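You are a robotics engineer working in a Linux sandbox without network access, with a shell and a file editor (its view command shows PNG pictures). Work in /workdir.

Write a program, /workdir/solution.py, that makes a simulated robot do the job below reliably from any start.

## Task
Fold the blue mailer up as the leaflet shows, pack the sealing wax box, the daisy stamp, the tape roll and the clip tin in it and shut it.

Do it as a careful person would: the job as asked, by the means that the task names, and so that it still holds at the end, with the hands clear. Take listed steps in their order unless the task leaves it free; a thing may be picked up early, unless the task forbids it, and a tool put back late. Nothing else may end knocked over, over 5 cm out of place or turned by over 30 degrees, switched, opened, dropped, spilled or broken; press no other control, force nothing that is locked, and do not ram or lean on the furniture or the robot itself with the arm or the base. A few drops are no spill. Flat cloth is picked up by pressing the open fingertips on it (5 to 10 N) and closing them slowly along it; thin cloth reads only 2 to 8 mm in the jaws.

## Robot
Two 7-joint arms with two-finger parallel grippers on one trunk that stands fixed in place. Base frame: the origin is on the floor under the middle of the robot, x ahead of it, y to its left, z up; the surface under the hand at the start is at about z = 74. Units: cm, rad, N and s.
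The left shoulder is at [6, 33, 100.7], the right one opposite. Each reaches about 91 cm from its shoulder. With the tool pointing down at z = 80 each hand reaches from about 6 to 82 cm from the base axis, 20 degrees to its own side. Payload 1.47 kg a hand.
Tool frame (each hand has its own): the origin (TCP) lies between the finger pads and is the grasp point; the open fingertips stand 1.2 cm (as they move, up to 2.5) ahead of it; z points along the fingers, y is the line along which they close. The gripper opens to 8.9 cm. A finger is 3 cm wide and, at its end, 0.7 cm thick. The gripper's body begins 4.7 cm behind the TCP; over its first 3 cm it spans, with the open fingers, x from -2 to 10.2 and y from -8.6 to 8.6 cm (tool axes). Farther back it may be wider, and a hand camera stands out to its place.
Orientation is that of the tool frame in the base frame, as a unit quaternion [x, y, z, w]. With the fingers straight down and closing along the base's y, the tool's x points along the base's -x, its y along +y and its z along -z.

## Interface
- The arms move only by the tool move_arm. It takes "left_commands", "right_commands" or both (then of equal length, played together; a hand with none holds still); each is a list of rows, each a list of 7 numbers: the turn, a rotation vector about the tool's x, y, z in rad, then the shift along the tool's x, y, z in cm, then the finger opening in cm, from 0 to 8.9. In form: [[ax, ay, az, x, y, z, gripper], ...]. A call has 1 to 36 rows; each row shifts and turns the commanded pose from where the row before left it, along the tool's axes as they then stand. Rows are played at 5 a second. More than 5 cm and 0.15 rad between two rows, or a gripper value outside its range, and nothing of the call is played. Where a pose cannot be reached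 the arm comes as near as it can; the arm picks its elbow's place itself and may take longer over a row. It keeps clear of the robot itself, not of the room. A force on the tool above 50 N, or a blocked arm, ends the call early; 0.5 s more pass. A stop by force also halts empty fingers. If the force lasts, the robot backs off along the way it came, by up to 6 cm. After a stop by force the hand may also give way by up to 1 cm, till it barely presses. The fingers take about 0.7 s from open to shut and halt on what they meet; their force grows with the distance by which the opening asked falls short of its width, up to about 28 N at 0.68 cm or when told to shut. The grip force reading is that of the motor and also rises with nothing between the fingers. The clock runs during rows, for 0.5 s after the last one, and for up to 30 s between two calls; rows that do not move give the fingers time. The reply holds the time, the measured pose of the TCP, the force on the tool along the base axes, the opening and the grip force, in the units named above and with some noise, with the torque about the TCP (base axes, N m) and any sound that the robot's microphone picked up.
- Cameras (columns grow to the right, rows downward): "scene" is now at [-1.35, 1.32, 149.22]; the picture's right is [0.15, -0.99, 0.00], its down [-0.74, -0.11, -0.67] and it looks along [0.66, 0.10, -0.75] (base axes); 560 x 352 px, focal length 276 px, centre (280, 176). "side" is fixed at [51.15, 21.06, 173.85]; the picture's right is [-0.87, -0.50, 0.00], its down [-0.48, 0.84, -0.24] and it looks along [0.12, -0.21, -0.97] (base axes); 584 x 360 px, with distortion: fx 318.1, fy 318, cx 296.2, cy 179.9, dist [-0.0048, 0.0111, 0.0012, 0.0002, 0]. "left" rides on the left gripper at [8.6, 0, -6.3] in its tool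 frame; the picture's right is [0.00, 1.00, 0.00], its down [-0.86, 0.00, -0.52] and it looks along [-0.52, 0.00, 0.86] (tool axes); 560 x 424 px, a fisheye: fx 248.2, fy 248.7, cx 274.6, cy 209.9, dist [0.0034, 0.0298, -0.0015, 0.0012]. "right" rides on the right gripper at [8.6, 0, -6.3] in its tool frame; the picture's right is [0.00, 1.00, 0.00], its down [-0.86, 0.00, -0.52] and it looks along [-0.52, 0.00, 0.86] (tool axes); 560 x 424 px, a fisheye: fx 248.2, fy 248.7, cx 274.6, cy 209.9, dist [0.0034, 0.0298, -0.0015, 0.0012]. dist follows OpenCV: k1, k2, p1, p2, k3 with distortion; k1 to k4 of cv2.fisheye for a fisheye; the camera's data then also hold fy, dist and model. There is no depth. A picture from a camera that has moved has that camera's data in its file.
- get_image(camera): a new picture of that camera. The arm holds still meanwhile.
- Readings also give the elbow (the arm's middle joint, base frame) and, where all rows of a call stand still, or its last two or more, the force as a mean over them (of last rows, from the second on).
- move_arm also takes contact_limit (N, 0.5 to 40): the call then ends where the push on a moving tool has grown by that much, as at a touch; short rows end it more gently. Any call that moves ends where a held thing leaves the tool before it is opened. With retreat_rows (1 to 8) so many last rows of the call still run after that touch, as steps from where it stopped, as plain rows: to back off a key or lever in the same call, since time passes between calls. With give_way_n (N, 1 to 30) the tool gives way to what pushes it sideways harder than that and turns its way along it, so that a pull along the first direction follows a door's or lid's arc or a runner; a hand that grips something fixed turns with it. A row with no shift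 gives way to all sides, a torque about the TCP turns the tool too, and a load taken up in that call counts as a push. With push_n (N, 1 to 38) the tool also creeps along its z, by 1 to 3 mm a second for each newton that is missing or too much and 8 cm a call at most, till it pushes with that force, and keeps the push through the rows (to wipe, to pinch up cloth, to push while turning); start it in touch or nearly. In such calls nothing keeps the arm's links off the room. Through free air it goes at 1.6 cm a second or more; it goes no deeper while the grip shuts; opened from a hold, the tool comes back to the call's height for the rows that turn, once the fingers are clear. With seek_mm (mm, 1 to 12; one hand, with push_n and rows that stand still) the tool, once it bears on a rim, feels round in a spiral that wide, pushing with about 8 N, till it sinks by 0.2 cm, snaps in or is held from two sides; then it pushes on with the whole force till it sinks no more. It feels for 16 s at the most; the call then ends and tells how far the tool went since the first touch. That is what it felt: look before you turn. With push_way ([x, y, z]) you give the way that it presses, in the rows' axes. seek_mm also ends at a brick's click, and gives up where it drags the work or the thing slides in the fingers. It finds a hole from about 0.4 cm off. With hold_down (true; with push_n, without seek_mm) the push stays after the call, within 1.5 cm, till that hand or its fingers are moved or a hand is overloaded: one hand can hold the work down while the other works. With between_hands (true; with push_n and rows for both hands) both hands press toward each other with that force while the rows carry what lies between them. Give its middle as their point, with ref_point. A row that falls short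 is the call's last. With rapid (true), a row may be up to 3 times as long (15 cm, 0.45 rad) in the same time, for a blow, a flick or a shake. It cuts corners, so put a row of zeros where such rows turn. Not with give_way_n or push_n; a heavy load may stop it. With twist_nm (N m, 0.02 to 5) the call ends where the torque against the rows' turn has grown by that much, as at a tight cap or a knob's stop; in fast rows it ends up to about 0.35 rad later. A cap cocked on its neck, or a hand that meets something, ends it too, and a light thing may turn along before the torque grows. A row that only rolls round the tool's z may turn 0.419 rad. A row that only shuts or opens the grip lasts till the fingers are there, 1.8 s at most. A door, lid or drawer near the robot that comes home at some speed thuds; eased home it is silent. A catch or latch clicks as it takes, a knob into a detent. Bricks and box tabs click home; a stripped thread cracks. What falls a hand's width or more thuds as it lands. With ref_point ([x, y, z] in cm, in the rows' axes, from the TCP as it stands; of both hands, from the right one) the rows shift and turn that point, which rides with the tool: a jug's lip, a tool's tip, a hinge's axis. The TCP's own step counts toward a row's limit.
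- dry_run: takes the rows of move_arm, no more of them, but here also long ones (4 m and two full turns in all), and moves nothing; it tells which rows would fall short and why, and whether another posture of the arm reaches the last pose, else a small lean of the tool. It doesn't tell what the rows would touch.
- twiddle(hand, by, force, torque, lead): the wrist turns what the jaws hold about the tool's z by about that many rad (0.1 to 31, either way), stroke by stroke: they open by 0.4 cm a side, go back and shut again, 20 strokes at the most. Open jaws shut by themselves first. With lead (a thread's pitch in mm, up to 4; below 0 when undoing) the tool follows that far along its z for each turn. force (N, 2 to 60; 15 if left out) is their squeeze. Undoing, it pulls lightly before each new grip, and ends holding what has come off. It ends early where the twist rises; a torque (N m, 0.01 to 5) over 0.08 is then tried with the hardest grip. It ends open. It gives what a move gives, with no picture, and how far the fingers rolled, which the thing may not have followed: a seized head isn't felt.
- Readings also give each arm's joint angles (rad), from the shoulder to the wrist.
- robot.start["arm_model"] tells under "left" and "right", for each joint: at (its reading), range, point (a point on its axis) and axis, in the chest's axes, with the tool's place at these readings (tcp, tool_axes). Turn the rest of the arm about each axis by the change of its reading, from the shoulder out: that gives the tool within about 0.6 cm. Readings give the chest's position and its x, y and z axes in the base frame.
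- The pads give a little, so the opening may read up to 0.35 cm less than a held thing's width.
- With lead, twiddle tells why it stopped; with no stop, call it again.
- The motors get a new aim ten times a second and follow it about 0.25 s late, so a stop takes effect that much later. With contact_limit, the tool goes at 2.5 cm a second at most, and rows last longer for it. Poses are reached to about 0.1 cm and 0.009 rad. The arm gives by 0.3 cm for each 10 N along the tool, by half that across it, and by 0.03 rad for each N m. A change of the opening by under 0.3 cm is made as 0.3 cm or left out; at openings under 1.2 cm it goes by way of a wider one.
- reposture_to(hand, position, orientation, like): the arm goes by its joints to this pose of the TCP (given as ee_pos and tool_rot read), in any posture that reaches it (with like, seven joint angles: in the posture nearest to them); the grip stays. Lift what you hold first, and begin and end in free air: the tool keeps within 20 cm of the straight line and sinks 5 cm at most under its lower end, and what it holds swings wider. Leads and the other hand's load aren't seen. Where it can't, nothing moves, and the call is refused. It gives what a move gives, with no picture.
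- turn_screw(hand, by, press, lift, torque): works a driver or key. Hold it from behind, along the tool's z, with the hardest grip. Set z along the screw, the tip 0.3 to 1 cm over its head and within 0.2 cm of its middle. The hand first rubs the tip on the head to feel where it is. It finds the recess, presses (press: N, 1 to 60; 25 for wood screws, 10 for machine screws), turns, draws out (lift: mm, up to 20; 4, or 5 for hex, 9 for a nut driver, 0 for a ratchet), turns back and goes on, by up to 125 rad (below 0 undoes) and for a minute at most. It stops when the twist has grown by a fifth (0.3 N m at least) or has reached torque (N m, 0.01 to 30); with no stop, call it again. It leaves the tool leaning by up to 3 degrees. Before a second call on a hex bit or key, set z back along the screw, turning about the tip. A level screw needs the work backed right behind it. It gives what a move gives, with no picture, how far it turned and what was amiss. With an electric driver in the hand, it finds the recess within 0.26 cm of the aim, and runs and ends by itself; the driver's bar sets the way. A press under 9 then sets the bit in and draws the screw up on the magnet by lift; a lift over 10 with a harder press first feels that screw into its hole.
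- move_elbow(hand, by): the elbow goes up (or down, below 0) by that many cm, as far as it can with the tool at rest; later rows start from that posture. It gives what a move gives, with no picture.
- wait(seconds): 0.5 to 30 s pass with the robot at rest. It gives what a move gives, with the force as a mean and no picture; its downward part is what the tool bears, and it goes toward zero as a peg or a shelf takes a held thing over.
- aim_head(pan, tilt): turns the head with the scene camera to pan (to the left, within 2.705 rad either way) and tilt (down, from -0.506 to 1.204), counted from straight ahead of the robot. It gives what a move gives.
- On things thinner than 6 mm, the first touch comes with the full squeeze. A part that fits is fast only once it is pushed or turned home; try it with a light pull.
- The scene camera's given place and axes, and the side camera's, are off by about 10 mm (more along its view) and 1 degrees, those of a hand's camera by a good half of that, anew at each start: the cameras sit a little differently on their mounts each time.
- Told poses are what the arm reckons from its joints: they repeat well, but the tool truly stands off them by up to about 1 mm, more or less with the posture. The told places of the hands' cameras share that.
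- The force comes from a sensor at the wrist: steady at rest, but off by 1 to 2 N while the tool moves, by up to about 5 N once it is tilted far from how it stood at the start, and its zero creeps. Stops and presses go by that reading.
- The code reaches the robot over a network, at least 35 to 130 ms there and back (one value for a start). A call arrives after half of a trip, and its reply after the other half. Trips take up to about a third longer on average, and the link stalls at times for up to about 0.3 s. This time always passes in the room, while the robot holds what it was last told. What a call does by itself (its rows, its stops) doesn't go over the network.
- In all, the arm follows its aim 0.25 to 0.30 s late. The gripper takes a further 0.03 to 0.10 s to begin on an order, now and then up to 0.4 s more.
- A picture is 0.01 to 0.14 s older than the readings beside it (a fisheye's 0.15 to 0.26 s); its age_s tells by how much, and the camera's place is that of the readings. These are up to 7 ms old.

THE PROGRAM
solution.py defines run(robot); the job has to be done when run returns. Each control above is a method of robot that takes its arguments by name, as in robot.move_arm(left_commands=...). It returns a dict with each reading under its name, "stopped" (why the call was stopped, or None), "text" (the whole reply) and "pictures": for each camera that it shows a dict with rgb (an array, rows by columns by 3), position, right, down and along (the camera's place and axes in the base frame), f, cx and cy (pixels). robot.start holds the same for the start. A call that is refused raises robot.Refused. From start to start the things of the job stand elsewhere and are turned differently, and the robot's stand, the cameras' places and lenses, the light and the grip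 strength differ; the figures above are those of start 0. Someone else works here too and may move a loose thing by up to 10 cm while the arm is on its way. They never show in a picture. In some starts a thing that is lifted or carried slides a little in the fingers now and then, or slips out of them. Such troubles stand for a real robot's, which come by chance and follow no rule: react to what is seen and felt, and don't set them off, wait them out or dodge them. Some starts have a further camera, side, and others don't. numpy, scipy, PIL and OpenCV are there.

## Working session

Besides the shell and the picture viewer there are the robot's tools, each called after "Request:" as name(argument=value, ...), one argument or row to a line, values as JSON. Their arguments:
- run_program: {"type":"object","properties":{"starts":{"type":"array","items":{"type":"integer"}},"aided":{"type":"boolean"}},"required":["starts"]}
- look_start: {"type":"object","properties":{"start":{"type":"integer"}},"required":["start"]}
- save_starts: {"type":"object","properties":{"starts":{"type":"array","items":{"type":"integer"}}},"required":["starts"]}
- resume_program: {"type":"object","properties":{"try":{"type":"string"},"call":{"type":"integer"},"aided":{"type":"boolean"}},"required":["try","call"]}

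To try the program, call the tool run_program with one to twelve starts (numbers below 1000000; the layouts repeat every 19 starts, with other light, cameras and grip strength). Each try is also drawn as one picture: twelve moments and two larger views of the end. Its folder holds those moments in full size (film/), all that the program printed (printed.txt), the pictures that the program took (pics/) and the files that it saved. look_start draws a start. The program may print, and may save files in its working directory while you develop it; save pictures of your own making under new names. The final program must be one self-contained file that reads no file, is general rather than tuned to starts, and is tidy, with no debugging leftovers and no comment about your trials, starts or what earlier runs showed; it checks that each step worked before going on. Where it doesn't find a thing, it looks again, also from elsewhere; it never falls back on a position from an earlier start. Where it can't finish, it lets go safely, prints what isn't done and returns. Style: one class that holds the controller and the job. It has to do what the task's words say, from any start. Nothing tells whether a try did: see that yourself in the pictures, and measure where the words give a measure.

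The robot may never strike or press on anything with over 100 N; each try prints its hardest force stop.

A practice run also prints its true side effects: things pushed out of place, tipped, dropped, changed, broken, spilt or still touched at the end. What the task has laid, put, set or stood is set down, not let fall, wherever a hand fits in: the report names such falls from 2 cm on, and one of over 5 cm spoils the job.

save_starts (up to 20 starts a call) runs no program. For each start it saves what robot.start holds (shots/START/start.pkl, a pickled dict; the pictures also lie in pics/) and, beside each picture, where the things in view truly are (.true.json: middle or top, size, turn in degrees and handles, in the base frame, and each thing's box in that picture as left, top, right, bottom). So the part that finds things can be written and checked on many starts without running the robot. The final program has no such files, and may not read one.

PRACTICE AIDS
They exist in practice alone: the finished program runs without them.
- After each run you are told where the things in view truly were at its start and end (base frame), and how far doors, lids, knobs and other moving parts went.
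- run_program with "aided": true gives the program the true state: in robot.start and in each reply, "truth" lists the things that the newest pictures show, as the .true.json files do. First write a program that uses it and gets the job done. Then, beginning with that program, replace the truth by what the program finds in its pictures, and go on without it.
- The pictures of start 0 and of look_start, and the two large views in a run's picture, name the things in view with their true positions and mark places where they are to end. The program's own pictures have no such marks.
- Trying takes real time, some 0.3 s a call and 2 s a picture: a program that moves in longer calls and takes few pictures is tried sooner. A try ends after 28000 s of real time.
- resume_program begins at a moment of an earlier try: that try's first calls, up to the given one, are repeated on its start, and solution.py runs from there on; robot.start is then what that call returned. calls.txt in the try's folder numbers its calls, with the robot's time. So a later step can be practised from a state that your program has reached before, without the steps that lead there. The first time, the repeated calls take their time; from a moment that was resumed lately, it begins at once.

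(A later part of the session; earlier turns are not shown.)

```bash
cd /workdir; ls; cat final; cat mk; ls runs | tail -20; cat runs/062_start101/log.txt | head -300
```

```text
__pycache__
a_head.py
an.py
armmodel.py
b_motion.py
bak
bak10
bak9
c_vision.py
cam.py
d_steps.py
dev.py
dry.py
e_pack.py
ed.py
exp.py
exp_main.py
f_shut.py
fake.py
final
g_job.py
kin.py
lg
lib2.py
mk
model.py
mont.py
old
opt.py
packtest.py
pics
post.py
runs
shots
solution.py
start0
steps.py
tail.py
tmp
vt.py
z_main.py
#!/bin/bash
cd /workdir; cat a_head.py b_motion.py c_vision.py d_steps.py e_pack.py f_shut.py g_job.py z_main.py | grep -v '#dev$' > solution.py; python3 -m py_compile solution.py
#!/bin/bash
# ./mk            fresh build;  ./mk RUN STAGE   build that resumes at this stage of that run
cd /workdir; cat a_head.py b_motion.py c_vision.py d_steps.py e_pack.py f_shut.py g_job.py dev.py armmodel.py exp.py > solution.py
if [ -n "$2" ]; then d=$(ls -d runs/$1*); [ -f $d/state_$2.txt ] || { echo NO STATE; echo "raise SystemExit" > solution.py; exit 1; }; echo "STATE = '$(cat $d/state_$2.txt)'" >> solution.py; echo $d $(grep "^== $2 " $d/log.txt); else echo "STATE = None" >> solution.py; fi
python3 -m py_compile solution.py
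058_start36
058_start37
058_start38
058_start66
058_start73
059_start34
060_start31
061_start31
062_start100
062_start101
062_start102
062_start103
062_start104
062_start105
062_start106
062_start107
062_start108
062_start109
062_start110
062_start111
== prepare after call 0
#1 prepare: L[-17.5 -1.9 27.7] F[0.0 0.0 -0.1] R[-17.2 -37.7 28.4] F[0.0 0.0 0.1] |  
#10 feel_table: L[-0.0 0.1 7.2] F[0.1 -0.0 0.1] |  
#11 feel_table: L[0.0 0.1 0.2] F[0.0 0.0 0.6] |  
   !! stopped in row 23 (left hand): the force on the tool changed by as much as was asked; the commanded pose now lies on the row's line, as far along as the tool got []
#12 feel_table: L[-0.1 -0.1 6.8] F[0.0 0.0 0.0] |  
#14 feel_table ready r [0.7 -0.0 0.0 2.3 0.0 0.9 -0.8] off 0.2 cost [0.0 0.0 0.0 0.0 0.0 0.0 0.0 0.3 0.3] 
#15 feel_table: R[-27.8 -20.1 -1.6] F[0.1 -0.1 -0.1] |  
#16 feel_table: R[-20.3 -22.7 -1.6] F[-1.2 -0.0 0.0] |  
   !! stopped in row 18 (right hand): the force on the tool changed by as much as was asked; the commanded pose now lies on the row's line, as far along as the tool got []
#17 feel_table: R[-22.3 -22.2 16.5] F[-0.2 -0.2 -0.3] |  
#18 calibrate ready l [-0.2 -0.0 -0.1 1.8 -0.0 1.4 -0.7] off 0.0 cost [0.0 0.0 0.0 0.0 0.0 0.0 0.0 0.1 0.1] 
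#19 calibrate ready r [0.5 0.3 0.2 1.3 -0.1 1.5 -2.3] off 0.0 cost [0.0 0.0 0.0 0.0 0.0 0.0 0.0 0.2 0.4] 
#23 calibrate ready l [-0.2 -0.0 -0.0 1.8 -0.0 1.4 2.4] off 0.1 cost [0.0 0.0 0.0 0.0 0.0 0.0 0.0 0.3 0.2] 
#24 calibrate ready r [0.7 0.3 -0.0 1.3 0.0 1.5 2.5] off 0.0 cost [0.0 0.0 0.0 0.0 0.0 0.0 0.0 0.5 0.1] 
#34 seek_gifts ready r [-0.3 0.5 0.9 1.5 -0.4 1.4 -2.5] off 0.0 cost [0.0 0.0 0.0 0.0 0.0 0.0 0.0 0.5 0.5] 
#36 spot tape  (22, 26) at [59.5 -23.5 76.5] -2 from middle [-6.5 -10.9 0.0] [0.93 0.93] None
#36 spot seali (22, 26) at [59.5 -13.0 76.5] 84 from middle [-6.5 -0.5 0.0] [0.92 0.92 0.92 0.92] None
#36 spot daisy (22, 26) at [67.3 -23.4 76.7] 172 from middle [1.3 -10.8 0.0] [0.9  0.15 0.12 0.07] None
#36 spot clip  (22, 26) at [67.4 -12.5 76.5] 0 from middle [1.4 0.1 0.0] [0.98 0.98] None
#41 locate [58.5 24.4 17.8] [1.] {} t=80
table 74.06413601349978 edge 47.76 lane 19.41309525310097
== make_back after call 41
#42 slide ready l [-0.3 0.1 0.1 2.2 0.3 0.8 -1.9] off 0.2 cost [0.0 0.0 0.0 0.0 0.0 0.0 0.0 0.3 0.3] 
#43 slide ready r [0.2 0.7 0.5 1.6 0.1 0.5 -1.2] off 0.0 cost [0.0 0.0 0.0 0.0 0.0 0.0 0.0 0.3 0.4] 
#44 slide: L[0.5 18.7 1.1] F[0.3 -0.1 0.3] R[14.5 -2.6 1.6] F[0.0 0.2 -0.5] |  
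#45 slide: L[0.5 18.8 0.4] F[-1.2 -1.6 6.2] R[14.6 -2.5 0.9] F[-1.4 -1.5 4.3] |  
#46 slide: L[0.3 12.8 12.1] F[0.1 0.0 -0.1] R[-0.1 -12.8 12.6] F[0.2 0.5 -0.5] |  
#52 locate [51.2 18.6 -6.2] [0.99] {} t=106
#53 crease_back ready l [0.0 0.7 0.3 1.3 -0.1 1.5 0.2] off 0.0 cost [0.0 0.0 0.0 0.0 0.0 0.0 0.0 0.2 0.1] 
#54 crease_back ready r [1.0 0.3 0.2 2.2 -1.2 0.5 1.8] off 0.0 cost [0.0 0.0 0.0 0.0 0.0 0.0 0.0 0.3 0.3] 
#55 crease_back: L[7.8 3.1 1.4] F[-0.5 0.3 -0.3] R[-15.4 -6.1 -2.7] F[-0.6 0.1 -0.9] |  
#56 crease_back: L[8.0 3.0 0.6] F[-3.1 0.7 9.9] R[-11.2 -6.1 -2.6] F[-1.5 0.3 -1.1] |  
#57 crease_back: R[-17.4 -11.8 10.3] F[-0.2 0.1 -0.7] |  
#58 crease_back: R[-17.3 -13.6 13.1] F[-0.2 0.1 -0.7] |  
#59 crease_back: L[2.8 3.1 18.5] F[-0.7 0.0 -0.1] |  
#62 fold_back ready l [-0.6 0.4 1.1 2.0 -0.7 0.8 -0.8] off 0.0 cost [0.0 0.0 0.1 0.0 0.0 0.0 0.0 0.3 1.2] 
#63 fold_back ready r [-0.4 0.3 0.5 2.0 1.2 1.1 -0.6] off 0.0 cost [0.0 0.0 0.0 0.0 0.0 0.0 0.7 0.4 0.4] 
#64 fold_back: L[1.6 -5.0 6.0] F[0.4 0.0 0.7] R[17.6 -19.1 11.2] F[0.2 0.9 -0.7] |  
#65 fold_back: L[-1.1 -4.9 0.8] F[0.7 3.5 20.0] |  
#66 fold_back: R[17.6 -10.7 5.2] F[0.2 1.1 -0.8] |  
#67 fold_back: R[2.6 -5.0 2.6] F[5.9 0.1 15.2] |  
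#68 wait:  |  
#69 fold_back: R[12.2 -20.1 5.7] F[0.2 1.2 -0.6] |  
#70 fold_back: L[-1.3 -4.9 12.2] F[1.5 0.4 2.3] R[4.9 -26.9 19.8] F[0.0 1.4 -0.7] |  
#76 locate [51.4 18.3 -5.3] [0.92] {'back': 91} t=169
== make_front after call 76
#77 make_front ready l [-0.2 -0.0 0.3 2.2 0.4 1.0 1.3] off 0.1 cost [0.0 0.0 0.0 0.0 0.0 0.0 0.0 0.1 0.1] 
#78 make_front: L[3.0 4.0 1.3] F[0.4 -0.7 -0.2] |  
#79 pin_floor: L[3.1 4.0 0.6] F[0.5 0.3 14.8] |  
#80 make_front: L[3.1 4.0 0.6] F[-0.4 -1.0 15.0] |  
#81 fold_front ready r [1.1 0.2 0.0 2.3 -1.2 0.5 1.9] off 0.0 cost [0.0 0.0 0.0 0.0 0.0 0.0 0.0 0.4 0.3] 
#82 fold_front: R[-2.9 -4.5 1.3] F[-7.9 -7.5 13.4] |  
#83 wait:  |  
#84 fold_front: R[-12.3 -9.7 11.1] F[-0.3 0.1 -0.6] |  
#88 locate [51.8 18.3 -6.3] [0.96] {'front': 95} t=198
#89 pin_floor: L[0.1 3.2 0.6] F[0.4 -0.7 14.7] |  
#92 locate [51.8 18.3 -6.2] [0.97] {} t=203
== make_right_ears after call 92
#93 fold_ear ready r [0.9 1.1 -1.1 1.3 1.8 1.7 0.0] off 0.1 cost [0.0 0.0 0.0 0.0 0.7 0.0 0.0 1.3 0.6] 
#94 fold_ear: R[2.8 -5.7 1.3] F[-0.1 0.5 -0.2] |  
#95 wait:  |  
#96 fold_ear: R[1.9 -13.0 18.4] F[0.1 0.8 -0.3] |  
#100 locate [51.7 18.3 -6.1] [0.97] {'right back ear': 88} t=222
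#101 fold_ear ready r [0.6 0.1 0.3 2.3 0.1 0.3 0.9] off 0.1 cost [0.0 0.0 0.3 0.0 0.0 0.0 0.0 0.2 0.2] 
#102 fold_ear: R[-2.8 -6.2 1.7] F[0.4 -0.3 -0.2] |  
#103 wait:  |  
#104 fold_ear: R[-2.0 -12.9 18.3] F[0.0 0.0 -0.6] |  
#108 locate [51.9 18.4 -5.4] [0.98] {'right front ear': 88} t=240
== make_square after call 108
#109 square_walls ready r [0.2 0.6 0.4 1.4 0.6 0.6 0.2] off 0.0 cost [0.0 0.0 0.0 0.0 0.0 0.0 0.0 0.3 0.3] 
#110 square_walls: R[17.4 -4.7 17.6] F[0.1 0.5 -0.5] |  
#111 square_walls: R[6.9 -4.7 18.7] F[0.7 0.2 -0.8] |  
#112 square_walls: R[17.5 -4.8 27.2] F[0.3 0.4 -0.9] |  
#114 square_walls ready r [1.0 0.1 0.0 2.3 -1.1 0.4 1.7] off 0.1 cost [0.0 0.0 0.0 0.0 0.0 0.0 0.0 0.3 0.3] 
#115 square_walls: R[-8.1 -4.7 3.4] F[-0.2 -0.1 -0.5] |  
#116 square_walls: R[-6.9 -4.7 3.5] F[-1.8 -0.3 -0.9] |  
#117 square_walls: R[-12.2 -9.6 11.1] F[-0.3 -0.1 -0.9] |  
#121 locate [51.8 18.3 -5.1] [0.92] {} t=267
== make_right_side after call 121
#122 ready_for_side ready r [0.8 0.6 0.5 2.0 1.9 -0.9 -1.0] off 0.0 cost [0.0 0.0 0.2 0.0 0.8 0.0 0.0 4.3 0.3] 
#123 raise_right_side: R[-8.2 -13.2 -3.1] F[-0.4 -0.1 -0.9] |  
#124 raise_right_side: R[-5.6 -13.2 -3.0] F[-0.2 -0.2 -0.9] |  
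#125 raise_right_side: R[-5.1 -10.0 3.0] F[0.4 -0.5 -1.0] |  
#126 raise_right_side: R[-1.9 -9.6 9.3] F[0.3 0.0 -0.9] |  
#127 roll_over: R[-0.3 -8.1 2.2] F[-0.9 0.6 -0.6] g2.59 |  
#128 roll_over: R[-0.1 -8.8 3.0] F[0.1 0.1 -1.1] g1.16 |  
   !! stopped in row 4 (right hand): the held thing left the tool; the commanded pose is now the measured one []
#129 roll_over: L[0.2 3.2 0.6] F[0.8 1.3 15.9] R[-0.2 -8.8 3.0] F[0.6 -1.5 -1.0] g1.11 |  
#130 roll_over: R[2.4 -8.8 2.9] F[-3.1 -1.6 -0.9] g0.76 |  
#131 pin_floor: L[0.0 3.1 0.6] F[-1.0 -0.4 17.2] |  
#132 roll_over: R[2.5 -8.8 2.0] F[-1.2 -0.5 0.3] g0.65 |  
   !! heard: click, click / stopped in row 7 (right hand): the held thing left the tool; the commanded pose is now the measured one []
#133 roll_over: L[0.0 3.1 0.6] F[-1.1 -2.0 18.0] R[2.6 -8.7 2.0] F[-2.7 -2.3 8.8] g0.68 |  
#134 roll_over: R[2.6 -8.8 2.9] F[-0.3 -0.2 -1.2] g1.35 |  
#135 grip_side: R[-0.2 -8.8 2.6] F[1.0 1.4 1.3] g0.65 |  
#136 make_right_side: L[-4.5 2.8 18.6] F[0.2 -0.2 -0.2] |  
#140 locate [53.0 18.3 -4.2] [0.83] {'lid': -7} t=310
== make_left_ears after call 140
#141 carry: R[-1.5 -8.8 2.6] F[0.4 0.9 2.4] g0.65 |  
#144 locate [52.0 8.3 -0.2] [0.83] {} t=315
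#145 fold_ear ready l [-0.3 0.9 0.2 1.1 0.6 1.5 -0.0] off 0.0 cost [0.0 0.0 0.0 0.0 0.0 0.0 0.0 0.2 0.2] 
#146 fold_ear: L[2.7 5.8 1.2] F[-0.3 -0.4 -0.5] |  
#147 wait:  |  
#148 fold_ear: L[1.8 13.0 17.9] F[0.5 -0.7 0.0] |  
#152 locate [52.0 8.4 -0.2] [0.87] {'left back ear': 102} t=334
#153 fold_ear ready l [-0.1 -0.4 0.3 2.7 0.8 0.7 -0.4] off 0.0 cost [0.0 0.3 0.0 0.0 0.0 0.0 0.0 0.3 0.2] 
#154 fold_ear: L[-2.7 6.2 1.6] F[1.5 0.3 0.6] |  
#155 wait:  |  
#156 fold_ear: L[-1.7 12.9 17.9] F[0.7 0.1 0.3] |  
#160 locate [52.0 8.4 -0.3] [0.91] {'left front ear': 89} t=352
== make_left_side after call 160
#161 carry: R[-1.5 -8.8 2.6] F[-0.8 -0.4 3.3] g0.65 |  
#164 locate [55.9 8.4 0.3] [0.88] {} t=356
#165 ready_for_side ready l [0.1 0.2 -0.4 2.3 1.2 0.9 -1.4] off 0.0 cost [0.0 0.0 0.8 0.0 0.0 0.0 0.4 0.4 0.5] 
#166 raise_left_side: L[-1.4 22.5 1.4] F[0.9 -0.1 0.7] R[-1.4 -9.3 2.6] F[-1.9 -0.2 3.0] g0.68 |  
#167 raise_left_side: L[-1.4 19.0 1.4] F[0.8 0.6 0.9] |  
#168 raise_left_side: L[-1.4 18.5 4.2] F[0.5 -0.1 0.5] R[-1.4 -8.8 2.6] F[1.2 -0.7 4.0] g0.65 |  
#169 raise_left_side: L[-1.5 8.9 9.3] F[1.5 0.4 0.9] |  
#170 roll_over: L[-0.3 8.0 2.1] F[0.9 -0.3 1.7] g2.67 |  
#171 roll_over: L[-0.2 8.7 3.0] F[1.1 -1.7 -0.6] g1.35 |  
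#172 roll_over: L[1.0 8.7 2.9] F[3.4 -0.3 1.1] g1.35 |  
   !! stopped in row 3 (left hand): the held thing left the tool; the commanded pose is now the measured one []
#173 roll_over: L[2.5 8.7 2.9] F[1.0 -0.6 2.4] g0.73 R[-1.2 -8.9 2.6] F[0.8 -0.3 1.1] g0.65 |  
   !! stopped in row 7 (left hand): the held thing left the tool; the commanded pose is now the measured one []
#174 roll_over: L[2.5 8.8 2.9] F[-0.5 -0.5 1.9] g0.73 R[-1.3 -8.8 2.6] F[2.7 -0.1 1.0] g0.65 |  
#175 roll_over: L[2.7 8.7 2.1] F[-1.1 -0.1 12.2] g0.73 |  
   !! heard: click, click []
#176 roll_over: L[2.5 8.9 2.9] F[1.3 0.4 2.0] g1.24 |  
#177 release_side: L[-0.6 9.9 15.0] F[0.7 0.3 1.4] g2.43 |  
#181 locate [55.9 8.2 0.3] [0.87] {} t=391
#182 carry: R[-1.5 -8.7 2.6] F[0.0 0.0 -0.4] g0.65 |  
#183 release_side: R[-0.5 -9.9 15.1] F[-0.1 -0.5 -1.1] g2.57 |  
#188 locate [54.3 14.6 -1.2] [0.89] {} t=399
== pack_gifts after call 188
#189 seek_gifts ready r [-0.7 0.6 1.3 1.5 -0.6 1.4 -2.5] off 0.0 cost [0.0 0.0 0.0 0.0 0.0 0.0 0.0 0.5 0.5] 
#191 spot seali (22, 26) at [59.5 -13.0 76.5] 87 from middle [-6.5 5.1 0.0] [0.93 0.93 0.93 0.93] None
#192 take ready r [0.2 0.3 0.1 1.8 0.2 0.9 1.8] off 0.0 cost [20.8 1.5 2.0 0.0 0.7 0.0 0.0 6.0 5.8] 
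#193 take: R[5.8 -27.5 6.5] F[0.3 -0.5 -0.3] g5.56 |  
#195 spot seali (4, 4) at [59.3 -13.2 76.5] 87 from middle [-0.1 -0.2 0.0] [0.94 0.94 0.94 0.94] None
#196 take: R[5.8 -27.5 1.6] F[0.2 -0.4 -0.3] g5.56 |  
#197 take: R[5.8 -27.4 1.3] F[0.1 -0.5 -0.3] g3.16 |  
#198 pack: R[-1.7 -28.9 5.1] F[-0.2 -0.7 -1.1] g3.16 |  
#199 pack: R[0.4 -4.5 8.7] F[0.0 -0.6 -1.0] g3.16 |  
#201 spot seali (4, 2) at [54.2 10.2 83.8] 0 from middle [-0.4 0.2 0.0] [0.93 0.93 0.93 0.93] None
#202 set_down: R[0.8 -4.5 3.3] F[0.0 -0.5 -0.9] g3.16 |  
#203 set_down: R[0.7 -4.4 1.1] F[-0.2 -0.6 0.1] g3.16 |  
   !! stopped in row 12 (right hand): the force on the tool changed by as much as was asked; the commanded pose now lies on the row's line, as far along as the tool got []
#204 set_down: R[0.8 -4.6 8.7] F[-0.3 -1.1 -0.8] g3.73 |  
#205 pack: R[-0.1 -0.0 16.4] F[0.0 -0.7 -0.7] g6.05 |  
#207 spot seali (8, 10) at [54.9 10.2 76.2] 0 from middle [0.6 -4.3 0.0] [0.82 0.82 0.82 0.82] None
#208 pack: R[-4.0 -22.0 17.4] F[-0.3 -0.8 -0.3] g6.05 |  
#211 locate [54.3 14.4 -0.5] [0.88] {} t=448
#212 seek_gifts ready r [-0.6 0.6 1.2 1.5 -0.6 1.4 -2.5] off 0.0 cost [0.0 0.0 0.0 0.0 0.0 0.0 0.0 0.2 0.5] 
#214 spot daisy (22, 26) at [67.3 -23.5 76.7] 174 from middle [1.3 -5.4 0.0] [0.93 0.12 0.03 0.03] None
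#215 take ready r [-0.5 0.5 0.8 1.7 -0.6 0.9 -2.5] off 0.0 cost [31.5 1.5 0.0 0.0 1.1 0.0 0.0 0.3 10.0] 
#216 take: R[13.4 -37.8 6.7] F[-0.1 -1.0 -0.6] g5.43 |  
#218 spot daisy (4, 4) at [67.2 -23.4 76.7] 174 from middle [-0.1 0.1 0.0] [0.69 0.19] None
#219 take: R[13.3 -37.9 1.7] F[0.0 -0.6 -0.2] g5.43 |  
#220 take: R[13.4 -37.9 1.5] F[-0.1 -0.6 -0.1] g3.0 |  
#221 pack: R[-1.9 -0.5 8.6] F[-0.2 -0.3 -0.7] g3.0 |  
#223 spot daisy (4, 2) at [51.3 14.2 84.0] 2 from middle [-1.1 0.1 0.0] [0.88] None
#224 set_down: R[-0.8 -0.5 3.2] F[0.0 -0.5 -0.3] g3.0 |  
#225 set_down: R[-0.8 -0.5 1.7] F[0.0 -0.7 0.2] g3.0 |  
   !! stopped in row 9 (right hand): the force on the tool changed by as much as was asked; the commanded pose now lies on the row's line, as far along as the tool got []
#226 set_down: R[-0.8 -0.5 8.8] F[-0.4 -0.9 -0.6] g3.48 |  
#227 pack: R[-0.2 -0.0 16.6] F[-0.2 -0.6 -0.4] g5.99 |  
#229 spot daisy (8, 10) at [53.5 14.0 76.4] 0 from middle [-0.8 -0.4 0.0] [0.23 1.  ] None
#230 pack: R[-4.0 -22.0 17.6] F[-0.1 -0.7 -0.4] g5.99 |  
#233 locate [54.3 14.4 -0.5] [0.89] {} t=483
#234 seek_gifts ready r [-0.6 0.5 1.1 1.6 -0.5 1.4 -2.6] off 0.0 cost [0.0 0.0 0.0 0.0 0.0 0.0 0.0 0.1 0.5] 
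#236 spot tape  (22, 26) at [59.6 -23.4 76.5] 2 from middle [-6.4 -5.4 0.0] [0.95] None
#237 take ready r [-0.4 0.3 0.7 2.0 -0.5 0.9 -1.8] off 0.0 cost [0.0 1.5 0.0 0.0 0.0 0.0 0.0 0.2 0.7] 
#238 take: R[5.5 -37.8 6.7] F[-0.2 -0.8 0.0] g6.48 |  
#240 spot tape  (4, 4) at [59.6 -23.4 76.5] 0 from middle [-0.0 0.0 0.0] [0.94 0.94 0.94 0.94] None
#241 take: R[5.6 -37.8 1.6] F[-0.1 -0.8 -0.1] g6.48 |  
#242 take: R[5.6 -37.8 1.3] F[-0.3 -0.9 -0.1] g4.13 |  
#243 pack: R[-1.6 4.1 8.5] F[-0.5 -0.8 -0.4] g4.08 |  
#245 spot tape  (4, 2) at [52.4 18.8 83.8] 3 from middle [-0.2 0.2 0.0] [0.91 0.73 0.91 0.91] None
#246 set_down: R[-1.3 4.2 3.2] F[-0.3 -0.6 0.0] g4.08 |  
#247 set_down: R[-1.2 4.2 1.6] F[-0.4 -0.8 -0.1] g4.08 |  
   !! stopped in row 9 (right hand): the force on the tool changed by as much as was asked; the commanded pose now lies on the row's line, as far along as the tool got []
#248 set_down: R[-1.5 4.1 8.7] F[-0.5 -0.9 -0.4] g4.56 |  
#249 pack: R[-0.1 -0.0 16.3] F[-0.3 -0.8 -0.4] g5.97 |  
#251 spot tape  (8, 10) at [53.2 18.8 76.2] 0 from middle [-1.2 4.4 0.0] [0.89] None
#252 pack: R[-4.1 -22.0 17.3] F[-0.3 -0.8 -0.4] g5.97 |  
#255 locate [54.3 14.4 -0.5] [0.89] {} t=519
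#256 seek_gifts ready r [-0.6 0.5 1.1 1.6 -0.5 1.4 -2.6] off 0.0 cost [0.0 0.1 0.0 0.0 0.0 0.0 0.0 0.1 0.5] 
#258 spot clip  (22, 26) at [67.4 -12.5 76.5] 0 from middle [1.4 5.6 0.0] [0.98 0.98] None
#259 take ready r [-0.1 0.6 0.6 1.6 -0.5 0.9 -2.5] off 0.0 cost [0.0 1.5 0.0 0.0 0.0 0.0 0.0 0.1 0.6] 
#260 take: R[13.3 -26.7 6.6] F[-0.5 -0.8 0.1] g6.67 |  
#262 spot clip  (4, 4) NONE [] None
#263 take: R[13.3 -26.8 13.5] F[-0.2 -0.6 -0.5] g6.67 |  
#264 seek_gifts ready r [-0.6 0.5 1.1 1.6 -0.5 1.4 -2.6] off 0.0 cost [0.0 0.1 0.0 0.0 0.0 0.0 0.0 0.1 0.5] 
#266 spot clip  (22, 26) at [60.5 -13.6 76.5] 0 from middle [-5.5 4.5 0.0] [0.99 0.99] None
#267 take ready r [-0.4 0.4 0.9 1.9 -0.6 0.8 -2.4] off 0.0 cost [0.0 1.2 0.0 0.0 0.0 0.0 0.0 0.2 0.7] 
#268 take: R[6.3 -27.9 6.6] F[-0.5 -0.7 -0.4] g6.67 |  
#270 spot clip  (4, 4) at [60.4 -13.5 76.5] 2 from middle [-0.1 0.2 0.0] [0.98 0.98 0.98 0.98] None
#271 take: R[6.4 -27.9 1.7] F[-0.4 -0.9 -0.2] g6.67 |  
#272 take: R[6.5 -27.9 1.2] F[-0.3 -0.8 -0.6] g4.32 |  
#273 pack: R[2.6 2.1 8.9] F[-0.4 -0.8 -0.7] g4.32 |  
#275 spot clip  (4, 2) at [57.3 16.6 83.8] 0 from middle [0.4 0.1 0.0] [1. 1. 1. 1.] None
#276 set_down: R[2.2 2.2 3.5] F[-0.3 -0.8 -0.2] g4.32 |  
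#277 set_down: R[2.2 2.2 3.2] F[-0.6 -1.0 -0.3] g4.29 |  
   !! stopped in row 4 (right hand): the force on the tool changed by as much as was asked; the commanded pose now lies on the row's line, as far along as the tool got []
#278 set_down: R[2.0 2.1 8.6] F[-0.3 -0.8 -0.4] g4.75 |  
#279 pack: R[-0.2 -0.1 16.3] F[-0.4 -0.9 -0.2] g5.97 |  
#281 spot clip  (8, 10) at [53.7 13.6 76.2] 2 from middle [-0.6 -0.8 0.0] [0.72] None
#282 pack: R[-4.2 -22.0 17.2] F[-0.6 -0.7 -0.3] g5.97 |  
#285 locate [54.3 14.4 -0.5] [0.88] {} t=567
#290 locate [54.2 14.5 -1.1] [0.86] {} t=574
== fold_lid_wings after call 290
#291 hold_lid ready r [0.5 0.6 -0.0 1.3 0.6 1.1 1.8] off 0.0 cost [0.0 0.0 0.0 0.0 0.0 0.0 0.0 0.1 0.1] 
#292 hold_lid: R[7.6 -3.7 15.8] F[-0.3 -0.5 2.7] g0.19 |  
#293 fold_lid_wing ready l [-0.3 0.7 0.1 1.1 0.6 1.7 -0.1] off 0.0 cost [0.0 0.0 0.0 0.0 0.0 0.0 0.0 0.2 0.2] 
#294 fold_lid_wing: L[4.3 4.8 11.8] F[0.0 -0.3 0.5] |  
#295 wait:  |  
#296 fold_lid_wing: L[3.4 13.4 24.5] F[0.6 -0.4 -0.2] |  
#297 release_lid: R[9.6 -6.8 25.2] F[-0.3 -0.3 0.0] g4.0 |  
#303 locate [54.1 14.4 -0.7] [0.84] {'left lid wing': 103} t=606
#304 hold_lid ready l [-0.1 0.4 0.1 1.5 0.6 1.3 1.3] off 0.0 cost [0.0 0.0 0.0 0.0 0.0 0.0 0.0 0.1 0.1] 
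#305 hold_lid: L[7.6 3.8 15.7] F[-0.6 -0.6 0.7] g0.19 |  
#306 fold_lid_wing ready r [0.2 0.7 0.0 1.2 0.7 1.3 0.2] off 0.0 cost [0.0 0.0 0.0 0.0 0.0 0.0 0.0 0.2 0.2] 
#307 fold_lid_wing: R[4.3 -4.8 11.8] F[-1.2 -0.8 -0.7] |  
#308 wait:  |  
#309 fold_lid_wing: R[3.4 -13.4 24.6] F[-0.4 -0.0 -0.7] |  
#310 release_lid: L[9.7 6.7 25.3] F[0.2 -0.2 -0.3] g4.0 |  
#316 locate [54.3 14.4 -0.6] [0.84] {'right lid wing': 105} t=635
== make_lid after call 316
#317 hold_lid ready l [-0.2 0.4 0.2 1.5 0.6 1.3 1.4] off 0.0 cost [0.0 0.1 0.0 0.0 0.0 0.0 0.0 0.1 0.1] 
#318 hold_lid: L[7.5 3.7 15.5] F[-0.2 -0.3 -0.4] g0.19 |  
#319 lower_lid: L[-0.9 3.8 8.6] F[1.7 0.6 3.1] g0.19 |  
#320 wait:  |  
#321 lower_lid: L[2.1 3.8 13.3] F[1.4 -0.1 0.6] g0.19 |  
#322 release_lid: L[-7.4 6.8 20.9] F[1.2 0.0 1.3] g4.0 |  
#327 locate [57.5 14.3 -0.4] [0.83] {'lid': 40} t=660
== make_tuck after call 327
#328 bend_tuck ready r [0.4 0.4 0.5 1.5 -0.4 1.0 -2.3] off 0.0 cost [0.0 0.0 0.0 0.0 0.0 0.0 0.0 0.4 0.5] 
#329 bend_tuck: R[-7.4 0.1 7.1] F[0.0 -0.8 0.4] |  
#330 back_up ready l [-0.2 0.6 0.2 1.3 0.5 1.4 0.9] off 0.0 cost [0.0 0.0 0.0 0.0 0.0 0.0 0.0 0.1 0.1] 
#331 back_up: L[7.3 -0.2 5.8] F[0.5 -0.1 -0.6] |  
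#332 back_up: L[5.8 -0.1 5.9] F[1.2 0.0 -0.2] |  
#333 bend_tuck: R[-7.1 0.2 5.4] F[-3.4 -0.1 1.1] |  
#334 bend_tuck: R[-11.7 -1.3 18.8] F[-0.6 -0.3 -1.5] |  
#335 let_be: L[8.0 9.7 19.9] F[0.3 -0.3 -0.8] |  
#341 locate [57.3 14.3 0.1] [0.89] {'tuck': 16} t=692
== shut after call 341
#342 back_up ready l [-0.2 0.6 0.2 1.3 0.5 1.4 0.8] off 0.0 cost [0.0 0.0 0.0 0.0 0.0 0.0 0.0 0.1 0.1] 
#343 back_up: L[7.5 -0.2 5.8] F[0.4 -0.0 -0.3] |  
#344 back_up: L[6.0 -0.1 5.9] F[1.7 -0.5 1.9] |  
#345 tuck_in ready r [1.1 0.2 -0.1 2.2 -1.7 0.6 -0.9] off 0.1 cost [0.0 0.0 0.0 0.0 0.0 0.0 0.0 0.5 0.4] 
#346 tuck_in: R[-9.1 -0.2 14.1] F[-0.8 -0.3 -1.2] |  
#347 tuck_in: R[-5.1 0.0 8.8] F[-3.2 0.6 -0.7] |  
#348 tuck_in: R[-6.2 -0.4 6.2] F[-2.6 -1.7 0.3] |  
#349 tuck_in: R[-2.2 0.4 10.4] F[-0.6 -0.8 -0.1] |  
#350 tuck_in: R[-2.2 0.4 5.9] F[-0.2 -0.9 1.4] |  
   !! stopped in row 17 (right hand): the force on the tool changed by as much as was asked; the commanded pose now lies on the row's line, as far along as the tool got []
#351 tuck_in: R[-2.2 0.3 20.3] F[-0.4 -0.9 -0.4] |  
#352 let_be: L[8.0 9.6 19.8] F[0.1 -0.2 -0.8] |  
#358 locate [57.0 14.4 -0.0] [0.95] {'lid': 100} t=732
```

```bash
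cd /workdir; cat e_pack.py; cat a_head.py
```

```text
    # ---- Packing

    def transfer(self, name, top, heading, tilt):
        """The stretches of the way on which a gift is taken, carried round the lid and put into the mailer."""
        _, width, height, (u, v) = GIFTS[name]
        attitude, inside = lean(heading + 180, tilt, heading), lean(0, np.clip(tilt, 0, 16), 180)
        grasp = top - (0, 0, GRASP) - tool_axes(attitude)[:, 2] * fingertip(width)
        lies = self.frame.T @ (grasp - self.origin)
        lane = min(lies[1], -29 if lies[0] > -2 else -22)

        def take(up, gap, aside=0):
            return grasp + self.frame @ (0, aside, up), attitude, gap

        def put(u, v, up, gap):
            return *self.at((u, v, height + 0.18 - GRASP + up), inside, width)[:2], gap

        return {'reach': [take(12, width + 2.4), take(5, width + 2.4), take(0, width + 2.4)],
                'lift': [take(3.5, 0), take(3.5, 0, lane - lies[1]), put(-2, lane, 4, 0)],
                'bring': [put(-2, -15.5, 7.6, 0), put(u, v, 7.6, 0)],
                'lower': [put(u, v, 7.6, 0), put(u, v, 2.2, 0), put(u, v, -0.6, 0), put(u, v, 7.6, width + 0.5)],
                'leave': [put(0, 0, 15, 6), put(-4, -22, 16, 6)]}

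    def plan_transfer(self, name, top, along):
        """Picks the grasp that keeps the gripper clear of the lid and the arm at ease; returns its way and postures."""
        is_round = GIFTS[name][0] == GIFTS[name][1]
        plans = []
        for tilt in (12, 24) if is_round else (12, 3, 24, -10):
            for heading in np.arange(90, 226, 45) if is_round else along % 180 + np.array([-180, 0, 180]):
                way = self.transfer(name, top, heading, tilt)
                near = self.subdivide([way['reach'] + way['lift']], 2, 0.2)[0]
                clear = self.clearance(np.array([w[0] for w in near]), np.array([tool_axes(w[1]) for w in near]), near[0][2]).min()
                if clear > 0.5:
                    postures, cost = self.postures(RIGHT, sum(way.values(), []))
                    plans.append((cost + max(0, 2.5 - clear) + abs(tilt - 12) / 24 + abs(heading - 180) / 360, way, postures))
            if plans and min(plan[0] for plan in plans) < 2.5:
                break
        cost, *plan = min(plans, key=lambda plan: plan[0], default=[np.inf])
        if cost > 8:
            raise Unfinished(f'there is no way to take the {name}')
        return plan

    def holds(self, name):
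        return abs(self.reading['right_finger_gap'] + 0.1 - GIFTS[name][1]) < 0.45

    def take(self, name):
        """Finds a gift and takes hold of it. Returns the way on, or None if it was not where it had been seen."""
        length, width = GIFTS[name][:2]
        (top, along), = self.seek_gifts(name)
        way, postures = self.plan_transfer(name, top, along)
        high, low, grasp = way['reach']
        self.reposture(RIGHT, high, postures)
        self.move(RIGHT, [high, high, high, low], step=2.5)
        seen = self.spot_gift(*self.look(RIGHT), name, top, (4, 4))
        if seen and np.linalg.norm(seen[0] - top) < 0.7 and (length == width or abs(sin(seen[1] - along)) < 0.2):
            if not self.move(RIGHT, [grasp], step=0.5, contact_limit=4)['stopped']:
                self.move(RIGHT, [self.here(RIGHT, gap=0)] * 4)
                if self.holds(name):
                    return way
        self.move(RIGHT, [self.here(RIGHT, gap=high[2])] * 3 + [high], step=2.5)

    def set_down(self, name, way):
        """Looks how the gift sits in the fingers, lowers it on to its place until it touches, and lets go."""
        _, width, _, (u, _) = GIFTS[name]
        place, axes = self.pose[RIGHT][0], tool_axes(self.pose[RIGHT][1])
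        tip = place + axes[:, 2] * fingertip(width)
        level = Rotation.from_rotvec(np.cross(axes @ tool_axes(way['reach'][0][1])[2], (0, 0, 1))).as_matrix()
        view, = self.look(RIGHT)
        view.update({key: level @ view[key] for key in ('right', 'down', 'along')}, position=tip + level @ (view['position'] - tip))
        seen = self.spot_gift(view, name, tip + (0, 0, GRASP), (4, 2), least=0.75)
        slid = (seen[0] - tip) @ self.frame[:, 0] if seen else 0
        shift = self.frame[:, 0] * (np.clip(u - slid, -2.6, 2.9) - u)
        above, near, floor, out = (shifted(waypoint, shift) for waypoint in way['lower'])
        self.move(RIGHT, [above, near], step=1.5)
        self.move(RIGHT, [floor], step=0.25, contact_limit=3)
        self.move(RIGHT, [self.here(RIGHT, gap=out[2])] * 3 + [out], step=2.5)

    def is_packed(self, name):
        """Whether the right hand's camera, which is over the mailer, sees the gift inside."""
        seen = self.spot_gift(*self.look(RIGHT), name, self.origin + (0, 0, 0.18 + GIFTS[name][2]), (8, 10))
        return bool(seen) and all(abs(self.frame.T @ (seen[0] - self.origin))[:2] < (5.6, 9))

    def pack(self, name):
        """Takes a gift from where it lies and sets it down in the mailer."""
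        for _ in range(5):
            way = self.take(name)
            if way is None:
                continue
            self.move(RIGHT, way['lift'] + way['bring'], step=2.5)
            held = self.holds(name)
            if held:
                self.set_down(name, way)
            self.move(RIGHT, way['leave'][:1], step=2.5)
            packed = self.is_packed(name) or held
            self.move(RIGHT, way['leave'][1:], step=2.5)
            self.locate()
            if packed:
                return
        raise Unfinished(f'the {name} could not be put into the mailer')
"""Folds the blue mailer, packs the four gifts into it and shuts it.

Places on the mailer are given in its own frame (u, v, z), in cm: the origin is the middle of its
floor on the table, u runs toward the lid and v to the left. Angles are in degrees. A tool attitude
is a triple: the lean from straight down toward x and toward y, and the heading of the tool's x.
A waypoint is (TCP position, attitude, finger opening).
"""
import re
from contextlib import suppress

import cv2
import numpy as np
from scipy.optimize import least_squares
from scipy.spatial import cKDTree
from scipy.spatial.transform import Rotation

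LEFT, RIGHT = 'left', 'right'
HAND, SIDE = {1: LEFT, -1: RIGHT}, {LEFT: 1, RIGHT: -1}
DOWN, AHEAD = (0, 0, -1), (1, 0, 0)
FLIP = np.diag([1.0, -1.0, -1.0])
# Joint angles at which each arm points its tool down over the table, with the elbow up.
EASY = {LEFT: (-0.08, -0.4, 0, 2.25, 0, 1.29, -0.08), RIGHT: (0.57, -0.05, 0, 1.92, 0, 1.28, 0.05)}
WAX, STAMP, TAPE, TIN = 'sealing wax box', 'daisy stamp', 'tape roll', 'clip tin'
# The gifts' length, width and height, and their places (u, v) in the mailer.
GIFTS = {WAX: (8.0, 3.2, 2.0, (0.4, -4.5)), STAMP: (4.0, 3.0, 2.2, (-1.9, -0.35)),
         TAPE: (4.1, 4.1, 2.0, (-1.7, 4.15)), TIN: (4.3, 4.3, 2.0, (2.55, 2.2))}
# How far below a gift's top the fingertips take it, and the size of a cell in the maps in which gifts are sought.
GRASP, GRAIN = 1.15, 0.125
# Spheres (x, y, z in the tool frame, radius) that cover a shut gripper and its camera.
GRIPPER = np.array([(0, 0, 1.2, 1.6), (0, 0, -2, 2), (0, 2.5, -6.5, 3), (0, -2.5, -6.5, 3), (9, 0, -8, 2),
                    (-4.5, 0, -11, 2.5), (0, 0, -13, 5.3)])


def sin(a):
    return np.sin(np.radians(a))


def cos(a):
    return np.cos(np.radians(a))


def turn(axis, angle):
    return Rotation.from_euler(axis, angle, degrees=True).as_matrix()


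def unit(v):
    return np.asarray(v, float) / np.linalg.norm(v)


def fingertip(gap):
    """How far the fingertips stand ahead of the TCP at this opening."""
    return np.sqrt(5.5 ** 2 - (gap / 2 - 0.9) ** 2) - 3.0


def lean(azimuth, tilt, heading=None):
    """The attitude that points `tilt` off straight down, toward `azimuth`."""
    return np.array([tilt * cos(azimuth), tilt * sin(azimuth), azimuth if heading is None else heading])


def tool_axes(attitude):
    x, y, heading = attitude
    return Rotation.from_rotvec(np.radians([y, -x, 0])).as_matrix() @ turn('z', heading) @ FLIP


def attitude_of(axes, near=0):
    """The inverse of tool_axes, with the heading taken within half a turn of `near`."""
    z = axes[:, 2]
    attitude = lean(np.degrees(np.arctan2(z[1], z[0])), np.degrees(np.arccos(np.clip(-z[2], -1, 1))), 0)
    x = (tool_axes(attitude) @ FLIP).T @ axes[:, 0]
    attitude[2] = (np.degrees(np.arctan2(x[1], x[0])) - near + 180) % 360 - 180 + near
    return attitude


def shifted(waypoint, shift):
    return waypoint[0] + shift, *waypoint[1:]


def raised(waypoint, height):
    return shifted(waypoint, (0, 0, height))


def rectangle(u0, u1, v0, v1):
    return [(u0, v0), (u1, v0), (u1, v1), (u0, v1)]


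def cut_out():
    """The panels of the blank: (parent, point on the crease, way out from it, outline when flat)."""
    def mirrored(half):
        return half + [(u, -v) for u, v in half[::-1]]

    ear = [(5.8, 8.85), (11.07, 8.85), (10.92, 11.4), (9.4, 14), (5.8, 14)]
    wing = [(11.5, 8.24), (11.75, 9.25), (12.45, 10.4), (13.45, 11.4), (14.8, 12.3), (16.25, 13.1), (20.1, 13.1), (21.9, 8.24)]
    panels = {'floor': (None, (0, 0), (1, 0), rectangle(-5.6, 5.6, -9.08, 9.08)),
              'front': ('floor', (-5.6, 0), (-1, 0), mirrored([(-5.6, 8.85), (-11.24, 8.85), (-11.24, 1), (-10.4, 0.6)])),
              'back': ('floor', (5.6, 0), (1, 0), rectangle(5.6, 11.3, -8.85, 8.85)),
              'lid': ('back', (11.3, 0), (1, 0), rectangle(11.3, 22.28, -8.24, 8.24)),
              'tuck': ('lid', (22.28, 0), (1, 0), mirrored([(22.28, 7.85), (25.3, 7.85), (26.4, 7.5), (27.1, 6.75), (27.4, 5.6)]))}
    for s, side in HAND.items():
        for name, parent, crease, outline in (
                ('front ear', 'front', 8.85, [(-u, v) for u, v in ear]),
                ('back ear', 'back', 8.85, ear),
                ('wall', 'floor', 9.08, rectangle(-5.55, 5.55, 9.08, 14.79)),
                ('wall top', side + ' wall', 14.79, rectangle(-5.4, 5.4, 14.79, 15.27)),
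                ('inner wall', side + ' wall top', 15.27, [(-5.3, 15.27), (5.3, 15.27), (5.1, 20.65), (-5.1, 20.65)]),
                ('lid wing', 'lid', 8.24, wing)):
            panels[f'{side} {name}'] = (parent, (0, s * crease), (0, s), [(u, s * v) for u, v in outline])
    return panels


def ring(outline):
    """Points at most 1 cm apart round an outline."""
    corners = np.array(outline, float)
    return np.concatenate([np.linspace(a, b, int(np.linalg.norm(b - a)) + 1, endpoint=False)
                           for a, b in zip(corners, np.roll(corners, -1, axis=0))])


PANELS = cut_out()
RIMS = {name: ring(panel[3]) for name, panel in PANELS.items()}
RIM_SIZES = [len(rim) for rim in RIMS.values()]
RIM_NEXT = np.concatenate([np.roll(part, -1) for part in np.split(np.arange(sum(RIM_SIZES)), np.cumsum(RIM_SIZES)[:-1])])


def fold(angles):
    """Where each panel lies at these crease angles, as a 4 x 4 transform of the flat blank."""
    frames = {}
    for name, (parent, point, way, _) in PANELS.items():
        own = np.eye(4)
        own[:3, :3] = Rotation.from_rotvec(np.radians(angles.get(name, 0)) * np.array([way[1], -way[0], 0])).as_matrix()
        own[:3, 3] = (*point, 0) - own[:3, :3] @ (*point, 0) + (0, 0, 0 if parent else 0.09)
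        frames[name] = frames[parent] @ own if parent else own
    return frames


def on_panel(angles, name, u, v):
    """A point on the outside of a panel, and the way that a push there folds it."""
    frame = fold(angles)[name]
    return (frame @ (u, v, -0.09, 1))[:3], frame[:3, 2]


class Unfinished(Exception):
    """A step could not be done."""
```

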